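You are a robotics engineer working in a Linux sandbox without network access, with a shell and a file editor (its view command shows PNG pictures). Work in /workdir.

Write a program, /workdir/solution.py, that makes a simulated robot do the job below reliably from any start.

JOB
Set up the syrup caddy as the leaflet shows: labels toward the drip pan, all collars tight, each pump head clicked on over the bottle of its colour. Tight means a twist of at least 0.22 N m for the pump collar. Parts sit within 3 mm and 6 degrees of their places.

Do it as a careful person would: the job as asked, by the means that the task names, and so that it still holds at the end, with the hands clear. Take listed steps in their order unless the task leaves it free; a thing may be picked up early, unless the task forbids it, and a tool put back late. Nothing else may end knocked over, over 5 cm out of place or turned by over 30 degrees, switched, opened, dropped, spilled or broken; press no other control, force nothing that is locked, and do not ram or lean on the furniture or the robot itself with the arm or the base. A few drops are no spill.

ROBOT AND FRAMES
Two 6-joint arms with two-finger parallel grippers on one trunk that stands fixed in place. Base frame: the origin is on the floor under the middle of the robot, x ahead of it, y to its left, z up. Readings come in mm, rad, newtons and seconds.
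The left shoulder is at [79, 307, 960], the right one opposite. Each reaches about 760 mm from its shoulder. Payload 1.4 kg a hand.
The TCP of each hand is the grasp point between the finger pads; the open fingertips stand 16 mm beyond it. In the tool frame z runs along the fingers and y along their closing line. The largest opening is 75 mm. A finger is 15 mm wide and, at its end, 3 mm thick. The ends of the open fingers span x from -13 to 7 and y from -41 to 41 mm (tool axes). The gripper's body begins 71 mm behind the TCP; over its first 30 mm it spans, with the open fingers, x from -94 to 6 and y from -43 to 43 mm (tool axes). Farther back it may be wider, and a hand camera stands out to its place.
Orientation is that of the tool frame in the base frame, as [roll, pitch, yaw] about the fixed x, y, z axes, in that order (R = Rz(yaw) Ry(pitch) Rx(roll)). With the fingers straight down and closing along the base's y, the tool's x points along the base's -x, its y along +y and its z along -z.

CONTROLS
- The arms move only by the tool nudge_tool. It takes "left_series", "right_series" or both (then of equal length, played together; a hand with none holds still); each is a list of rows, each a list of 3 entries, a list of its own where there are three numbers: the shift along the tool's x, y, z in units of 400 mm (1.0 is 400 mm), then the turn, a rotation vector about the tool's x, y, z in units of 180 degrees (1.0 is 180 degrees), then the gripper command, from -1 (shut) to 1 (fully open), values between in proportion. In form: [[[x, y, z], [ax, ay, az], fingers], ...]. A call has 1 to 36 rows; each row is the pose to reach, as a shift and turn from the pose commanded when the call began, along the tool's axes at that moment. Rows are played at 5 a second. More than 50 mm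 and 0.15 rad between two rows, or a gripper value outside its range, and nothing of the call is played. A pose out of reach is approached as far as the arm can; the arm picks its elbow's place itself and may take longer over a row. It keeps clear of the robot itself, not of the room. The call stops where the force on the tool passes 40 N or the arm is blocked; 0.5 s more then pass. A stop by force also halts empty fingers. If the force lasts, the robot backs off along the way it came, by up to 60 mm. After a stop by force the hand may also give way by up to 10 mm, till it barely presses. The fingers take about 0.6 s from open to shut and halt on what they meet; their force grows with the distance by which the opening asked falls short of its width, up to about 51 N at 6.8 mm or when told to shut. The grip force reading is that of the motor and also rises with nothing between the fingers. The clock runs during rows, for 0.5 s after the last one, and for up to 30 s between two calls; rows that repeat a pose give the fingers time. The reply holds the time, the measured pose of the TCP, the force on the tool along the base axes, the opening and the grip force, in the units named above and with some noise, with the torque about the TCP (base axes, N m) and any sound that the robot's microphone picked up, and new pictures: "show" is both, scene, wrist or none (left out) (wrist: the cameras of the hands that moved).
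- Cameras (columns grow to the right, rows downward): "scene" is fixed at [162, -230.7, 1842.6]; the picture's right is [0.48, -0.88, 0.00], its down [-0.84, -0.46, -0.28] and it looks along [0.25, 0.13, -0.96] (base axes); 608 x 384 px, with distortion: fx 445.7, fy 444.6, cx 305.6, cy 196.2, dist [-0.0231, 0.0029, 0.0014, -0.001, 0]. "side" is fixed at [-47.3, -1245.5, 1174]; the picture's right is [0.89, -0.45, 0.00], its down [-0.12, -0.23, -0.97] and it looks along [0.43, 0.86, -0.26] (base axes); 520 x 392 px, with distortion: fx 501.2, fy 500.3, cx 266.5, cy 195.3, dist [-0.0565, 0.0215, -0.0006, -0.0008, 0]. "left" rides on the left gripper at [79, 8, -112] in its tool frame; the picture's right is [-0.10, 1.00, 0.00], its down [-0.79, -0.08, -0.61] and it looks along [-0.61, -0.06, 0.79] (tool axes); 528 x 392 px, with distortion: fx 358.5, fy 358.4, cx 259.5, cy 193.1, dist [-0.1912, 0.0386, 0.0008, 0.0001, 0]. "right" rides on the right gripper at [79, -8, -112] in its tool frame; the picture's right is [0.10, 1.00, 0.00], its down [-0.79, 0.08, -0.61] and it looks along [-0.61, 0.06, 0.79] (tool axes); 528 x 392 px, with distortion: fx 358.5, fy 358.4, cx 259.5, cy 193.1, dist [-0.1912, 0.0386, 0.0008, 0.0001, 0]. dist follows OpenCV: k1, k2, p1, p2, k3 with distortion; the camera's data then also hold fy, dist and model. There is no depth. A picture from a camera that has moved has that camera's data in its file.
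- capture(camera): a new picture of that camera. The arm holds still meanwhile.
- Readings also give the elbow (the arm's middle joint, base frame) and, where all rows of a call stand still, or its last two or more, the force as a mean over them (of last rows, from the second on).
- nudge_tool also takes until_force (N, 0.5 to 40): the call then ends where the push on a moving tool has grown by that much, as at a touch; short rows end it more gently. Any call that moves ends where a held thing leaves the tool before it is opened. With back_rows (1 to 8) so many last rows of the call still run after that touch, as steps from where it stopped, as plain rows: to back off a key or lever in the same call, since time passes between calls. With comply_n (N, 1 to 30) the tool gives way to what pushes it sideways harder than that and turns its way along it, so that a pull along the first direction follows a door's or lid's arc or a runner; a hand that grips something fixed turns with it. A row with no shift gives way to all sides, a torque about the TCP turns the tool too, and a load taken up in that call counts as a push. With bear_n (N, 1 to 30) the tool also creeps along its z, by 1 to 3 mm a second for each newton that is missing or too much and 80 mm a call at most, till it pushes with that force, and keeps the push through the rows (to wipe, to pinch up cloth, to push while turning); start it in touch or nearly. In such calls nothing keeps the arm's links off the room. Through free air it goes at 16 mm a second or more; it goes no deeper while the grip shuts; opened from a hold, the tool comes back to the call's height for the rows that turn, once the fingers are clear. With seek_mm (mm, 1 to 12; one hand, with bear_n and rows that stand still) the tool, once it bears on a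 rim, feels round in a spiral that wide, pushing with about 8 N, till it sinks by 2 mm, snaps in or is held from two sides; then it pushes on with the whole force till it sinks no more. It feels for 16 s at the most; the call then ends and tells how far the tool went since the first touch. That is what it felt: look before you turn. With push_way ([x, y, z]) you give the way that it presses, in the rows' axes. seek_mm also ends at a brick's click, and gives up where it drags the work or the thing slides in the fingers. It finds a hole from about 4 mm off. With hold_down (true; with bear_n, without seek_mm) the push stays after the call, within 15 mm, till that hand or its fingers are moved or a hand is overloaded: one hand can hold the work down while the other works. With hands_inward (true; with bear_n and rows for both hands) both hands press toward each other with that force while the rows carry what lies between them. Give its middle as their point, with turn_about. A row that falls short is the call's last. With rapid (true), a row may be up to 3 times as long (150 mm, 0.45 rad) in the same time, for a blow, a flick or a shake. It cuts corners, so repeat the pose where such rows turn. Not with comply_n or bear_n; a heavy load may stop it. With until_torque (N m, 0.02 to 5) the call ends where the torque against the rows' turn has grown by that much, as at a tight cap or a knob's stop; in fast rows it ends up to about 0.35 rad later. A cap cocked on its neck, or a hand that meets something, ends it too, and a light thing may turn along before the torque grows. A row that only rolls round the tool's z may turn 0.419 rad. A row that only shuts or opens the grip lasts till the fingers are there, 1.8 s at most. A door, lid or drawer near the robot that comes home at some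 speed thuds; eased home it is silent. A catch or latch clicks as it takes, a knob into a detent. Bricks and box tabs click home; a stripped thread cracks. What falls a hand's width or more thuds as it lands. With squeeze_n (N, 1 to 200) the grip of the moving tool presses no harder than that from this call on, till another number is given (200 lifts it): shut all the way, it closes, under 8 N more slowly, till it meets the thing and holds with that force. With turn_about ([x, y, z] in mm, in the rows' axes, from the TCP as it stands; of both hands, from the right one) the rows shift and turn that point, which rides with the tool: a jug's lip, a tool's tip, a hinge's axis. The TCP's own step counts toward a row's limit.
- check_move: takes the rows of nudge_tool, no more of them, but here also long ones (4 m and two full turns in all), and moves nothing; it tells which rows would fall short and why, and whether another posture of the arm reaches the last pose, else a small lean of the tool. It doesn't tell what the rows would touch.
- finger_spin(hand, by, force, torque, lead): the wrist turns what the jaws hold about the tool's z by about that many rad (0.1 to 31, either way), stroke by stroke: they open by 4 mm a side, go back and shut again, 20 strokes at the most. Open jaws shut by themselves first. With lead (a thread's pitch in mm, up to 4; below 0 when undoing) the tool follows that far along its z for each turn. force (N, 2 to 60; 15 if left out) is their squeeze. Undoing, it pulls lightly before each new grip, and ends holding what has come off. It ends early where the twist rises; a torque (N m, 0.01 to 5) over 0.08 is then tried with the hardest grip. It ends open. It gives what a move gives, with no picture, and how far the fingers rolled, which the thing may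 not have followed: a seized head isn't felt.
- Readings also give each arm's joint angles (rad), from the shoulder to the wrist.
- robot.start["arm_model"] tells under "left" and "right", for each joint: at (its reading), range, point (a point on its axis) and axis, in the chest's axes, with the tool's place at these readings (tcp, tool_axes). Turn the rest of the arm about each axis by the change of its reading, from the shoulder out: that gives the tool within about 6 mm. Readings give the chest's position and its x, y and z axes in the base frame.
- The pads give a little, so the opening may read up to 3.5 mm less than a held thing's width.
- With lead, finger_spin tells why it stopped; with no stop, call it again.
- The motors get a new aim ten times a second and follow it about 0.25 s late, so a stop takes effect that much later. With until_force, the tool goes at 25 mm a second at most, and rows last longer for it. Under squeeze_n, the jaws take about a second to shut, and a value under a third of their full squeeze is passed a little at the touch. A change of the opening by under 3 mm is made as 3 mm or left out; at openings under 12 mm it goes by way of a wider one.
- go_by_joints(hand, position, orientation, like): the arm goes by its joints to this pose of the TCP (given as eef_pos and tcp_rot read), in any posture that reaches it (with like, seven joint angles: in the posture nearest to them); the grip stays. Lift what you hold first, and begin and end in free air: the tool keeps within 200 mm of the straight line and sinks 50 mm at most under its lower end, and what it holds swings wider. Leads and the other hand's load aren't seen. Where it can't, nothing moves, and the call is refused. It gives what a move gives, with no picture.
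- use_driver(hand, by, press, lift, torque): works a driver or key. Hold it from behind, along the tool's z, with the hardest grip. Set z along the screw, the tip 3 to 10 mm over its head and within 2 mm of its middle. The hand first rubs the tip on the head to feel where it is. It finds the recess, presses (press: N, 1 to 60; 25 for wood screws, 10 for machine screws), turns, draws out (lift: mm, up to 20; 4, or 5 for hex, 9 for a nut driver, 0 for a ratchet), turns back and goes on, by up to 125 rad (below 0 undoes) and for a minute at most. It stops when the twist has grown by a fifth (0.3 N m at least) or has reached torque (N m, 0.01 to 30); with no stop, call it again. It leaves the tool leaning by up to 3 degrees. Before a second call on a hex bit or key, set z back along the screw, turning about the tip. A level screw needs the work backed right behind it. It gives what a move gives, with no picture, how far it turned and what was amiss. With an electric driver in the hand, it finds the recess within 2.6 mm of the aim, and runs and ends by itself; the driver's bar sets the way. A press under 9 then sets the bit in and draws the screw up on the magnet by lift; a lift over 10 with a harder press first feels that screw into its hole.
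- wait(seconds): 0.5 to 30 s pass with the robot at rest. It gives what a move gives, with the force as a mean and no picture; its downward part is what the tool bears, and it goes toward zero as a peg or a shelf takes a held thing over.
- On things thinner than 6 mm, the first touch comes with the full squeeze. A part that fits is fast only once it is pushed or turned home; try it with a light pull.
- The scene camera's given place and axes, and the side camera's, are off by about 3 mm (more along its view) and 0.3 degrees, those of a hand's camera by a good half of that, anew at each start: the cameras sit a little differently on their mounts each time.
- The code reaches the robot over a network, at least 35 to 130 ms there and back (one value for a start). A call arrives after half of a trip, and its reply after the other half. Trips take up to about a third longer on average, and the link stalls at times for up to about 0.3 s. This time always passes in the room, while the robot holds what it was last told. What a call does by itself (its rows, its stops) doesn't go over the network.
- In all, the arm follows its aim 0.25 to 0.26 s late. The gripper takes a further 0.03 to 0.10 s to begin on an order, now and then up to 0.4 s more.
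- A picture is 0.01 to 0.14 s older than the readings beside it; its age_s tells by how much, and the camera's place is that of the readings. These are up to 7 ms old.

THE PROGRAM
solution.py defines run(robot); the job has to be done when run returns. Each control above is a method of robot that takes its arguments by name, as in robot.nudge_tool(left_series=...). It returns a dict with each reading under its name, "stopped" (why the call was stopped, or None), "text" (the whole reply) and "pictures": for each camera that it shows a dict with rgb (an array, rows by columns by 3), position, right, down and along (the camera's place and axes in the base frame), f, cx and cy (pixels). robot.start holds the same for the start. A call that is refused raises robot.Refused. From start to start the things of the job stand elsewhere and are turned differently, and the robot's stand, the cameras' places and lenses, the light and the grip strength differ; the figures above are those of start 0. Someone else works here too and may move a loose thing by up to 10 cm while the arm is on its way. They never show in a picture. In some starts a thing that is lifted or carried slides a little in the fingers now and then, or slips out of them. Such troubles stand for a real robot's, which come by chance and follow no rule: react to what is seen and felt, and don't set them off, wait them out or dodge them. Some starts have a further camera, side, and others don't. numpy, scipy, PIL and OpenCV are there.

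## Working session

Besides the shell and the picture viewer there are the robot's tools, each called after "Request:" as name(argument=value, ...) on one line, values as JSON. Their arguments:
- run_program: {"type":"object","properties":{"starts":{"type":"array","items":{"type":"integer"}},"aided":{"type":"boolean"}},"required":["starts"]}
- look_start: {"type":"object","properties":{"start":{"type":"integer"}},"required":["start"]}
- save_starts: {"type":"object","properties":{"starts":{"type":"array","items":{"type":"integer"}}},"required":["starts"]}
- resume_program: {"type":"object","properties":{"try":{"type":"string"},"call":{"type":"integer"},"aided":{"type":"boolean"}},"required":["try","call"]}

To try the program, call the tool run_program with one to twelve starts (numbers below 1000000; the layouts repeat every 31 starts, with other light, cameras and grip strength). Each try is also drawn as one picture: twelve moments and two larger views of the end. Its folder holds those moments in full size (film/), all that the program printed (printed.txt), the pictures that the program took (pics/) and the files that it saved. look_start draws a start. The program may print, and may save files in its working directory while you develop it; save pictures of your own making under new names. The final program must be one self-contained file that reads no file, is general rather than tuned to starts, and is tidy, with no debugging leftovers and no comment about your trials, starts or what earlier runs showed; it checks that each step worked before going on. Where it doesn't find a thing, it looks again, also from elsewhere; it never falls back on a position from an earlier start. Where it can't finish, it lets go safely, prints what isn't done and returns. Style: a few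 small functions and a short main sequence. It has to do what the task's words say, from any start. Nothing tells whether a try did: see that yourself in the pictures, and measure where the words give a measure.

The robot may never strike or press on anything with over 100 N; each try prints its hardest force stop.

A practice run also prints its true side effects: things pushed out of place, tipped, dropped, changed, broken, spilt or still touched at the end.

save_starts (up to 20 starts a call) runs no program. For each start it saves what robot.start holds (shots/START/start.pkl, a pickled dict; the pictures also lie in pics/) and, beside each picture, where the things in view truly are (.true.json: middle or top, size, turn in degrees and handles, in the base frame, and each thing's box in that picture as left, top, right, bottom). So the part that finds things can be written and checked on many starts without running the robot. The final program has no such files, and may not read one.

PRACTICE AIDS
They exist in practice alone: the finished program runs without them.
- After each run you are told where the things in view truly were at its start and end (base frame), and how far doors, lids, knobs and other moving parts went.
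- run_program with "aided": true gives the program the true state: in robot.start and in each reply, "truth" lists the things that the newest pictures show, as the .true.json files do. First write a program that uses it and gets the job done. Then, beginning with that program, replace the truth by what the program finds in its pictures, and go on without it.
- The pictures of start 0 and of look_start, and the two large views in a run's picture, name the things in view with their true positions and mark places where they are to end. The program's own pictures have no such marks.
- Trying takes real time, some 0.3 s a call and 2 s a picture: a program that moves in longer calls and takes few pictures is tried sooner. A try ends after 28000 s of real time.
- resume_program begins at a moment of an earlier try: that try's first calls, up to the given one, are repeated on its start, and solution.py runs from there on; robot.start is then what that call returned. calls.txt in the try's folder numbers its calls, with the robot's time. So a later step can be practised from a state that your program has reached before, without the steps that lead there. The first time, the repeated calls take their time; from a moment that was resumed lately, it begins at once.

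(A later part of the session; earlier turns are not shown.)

View /workdir/view/a.png

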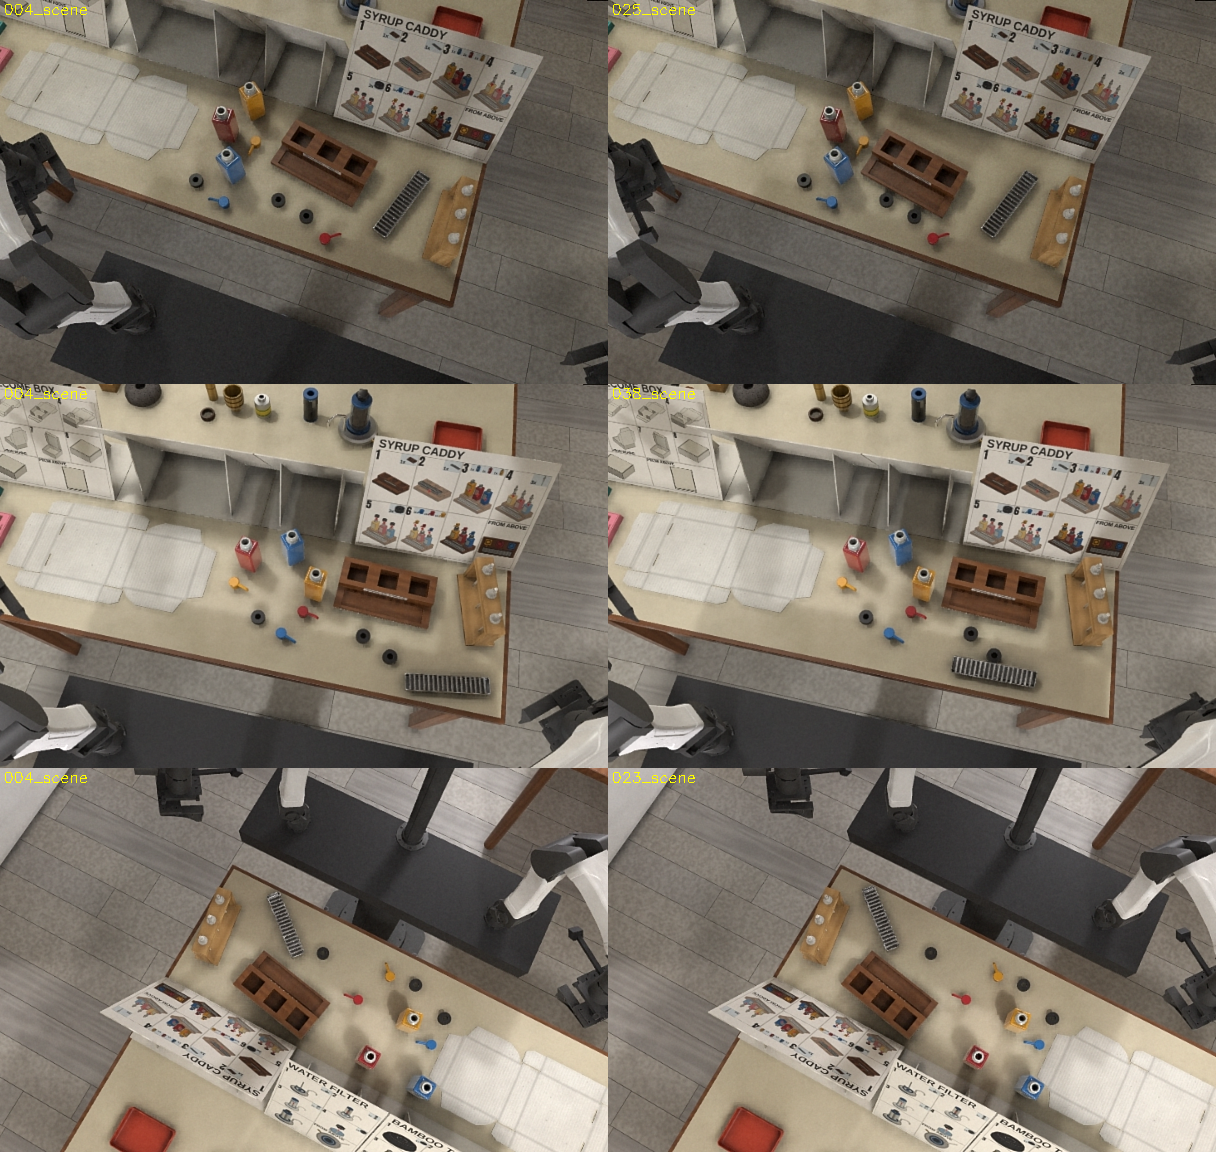

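```bash
cd /workdir && md5sum solution.py old/solution_055.py && python -m py_compile solution.py && wc -l solution.py && grep -nE "open\(|pickle|np\.load|imread|imwrite|truth" solution.py | head; tail -60 solution.py
```

```text
5feb77b1976b5eee6c2a35b40af081b4  solution.py
5feb77b1976b5eee6c2a35b40af081b4  old/solution_055.py
2202 solution.py
    free = [pump for pump in cell.pumps if pump.parent not in cell.bottles[:k]]
    pump = min(free, key=lambda t: t.pose()[0, 3] if t.parent is cell.rack else -1)
    install(cell, pump, cell.bottles[k], flat(z=26))


def put_collar(cell, k):
    install(cell, cell.collars[k], cell.bottles[k], flat(z=122))


def tighten_collar(cell, k):
    if cell.collars[k].parent is not cell.bottles[k]:
        put_collar(cell, k)
    tighten(cell, cell.collars[k])


def put_head(cell, k):
    head, pump = cell.heads[k], next(pump for pump in cell.pumps if pump.parent is cell.bottles[k])
    T = flat(z=122, yaw=yaw_of(cell.caddy.pose()) - yaw_of(pump.pose()))
    if head.parent is not pump:
        install(cell, head, pump, T)
    if not (head.clicked and sits(head, pump, T)):
        refit(cell, head, T)
    if not (head.clicked and sits(head, pump, T)):
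        raise Failed(f"the {head.name} does not click on straight")


def for_each_colour(name, step):
    return [(name.format(colour), partial(step, k=k)) for k, colour in enumerate(POCKETS)]


STEPS = [("lay the drip pan in", put_pan),
         ("slide the caddy within reach", bring_near),
         *for_each_colour("stand the {} bottle in", put_bottle),
         *for_each_colour("put a pump into the {} bottle", put_pump),
         *for_each_colour("put a collar on the {} bottle", put_collar),
         *for_each_colour("tighten the {} bottle's collar", tighten_collar),
         *for_each_colour("click the {} head on", put_head)]


def attempt(cell, name, *actions):
    """Carries out a step, starting it afresh a few times if need be; tells whether it worked."""
    for _ in range(5):
        try:
            for action in actions:
                action(cell)
            return True
        except (Failed, cell.robot.Refused) as trouble:
            print(f"Trouble in the step '{name}': {trouble}")
    return False


def run(robot):
    cell = Cell(robot)
    going = attempt(cell, "find the parts", survey)
    for name, step in STEPS:
        going = going and attempt(cell, name, free_hands, find_lost, step)
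        if not going:
            print("Not done:", name)
    if not attempt(cell, "draw the hands clear", free_hands, Cell.retire):
        print("Not done: draw the hands clear")
```

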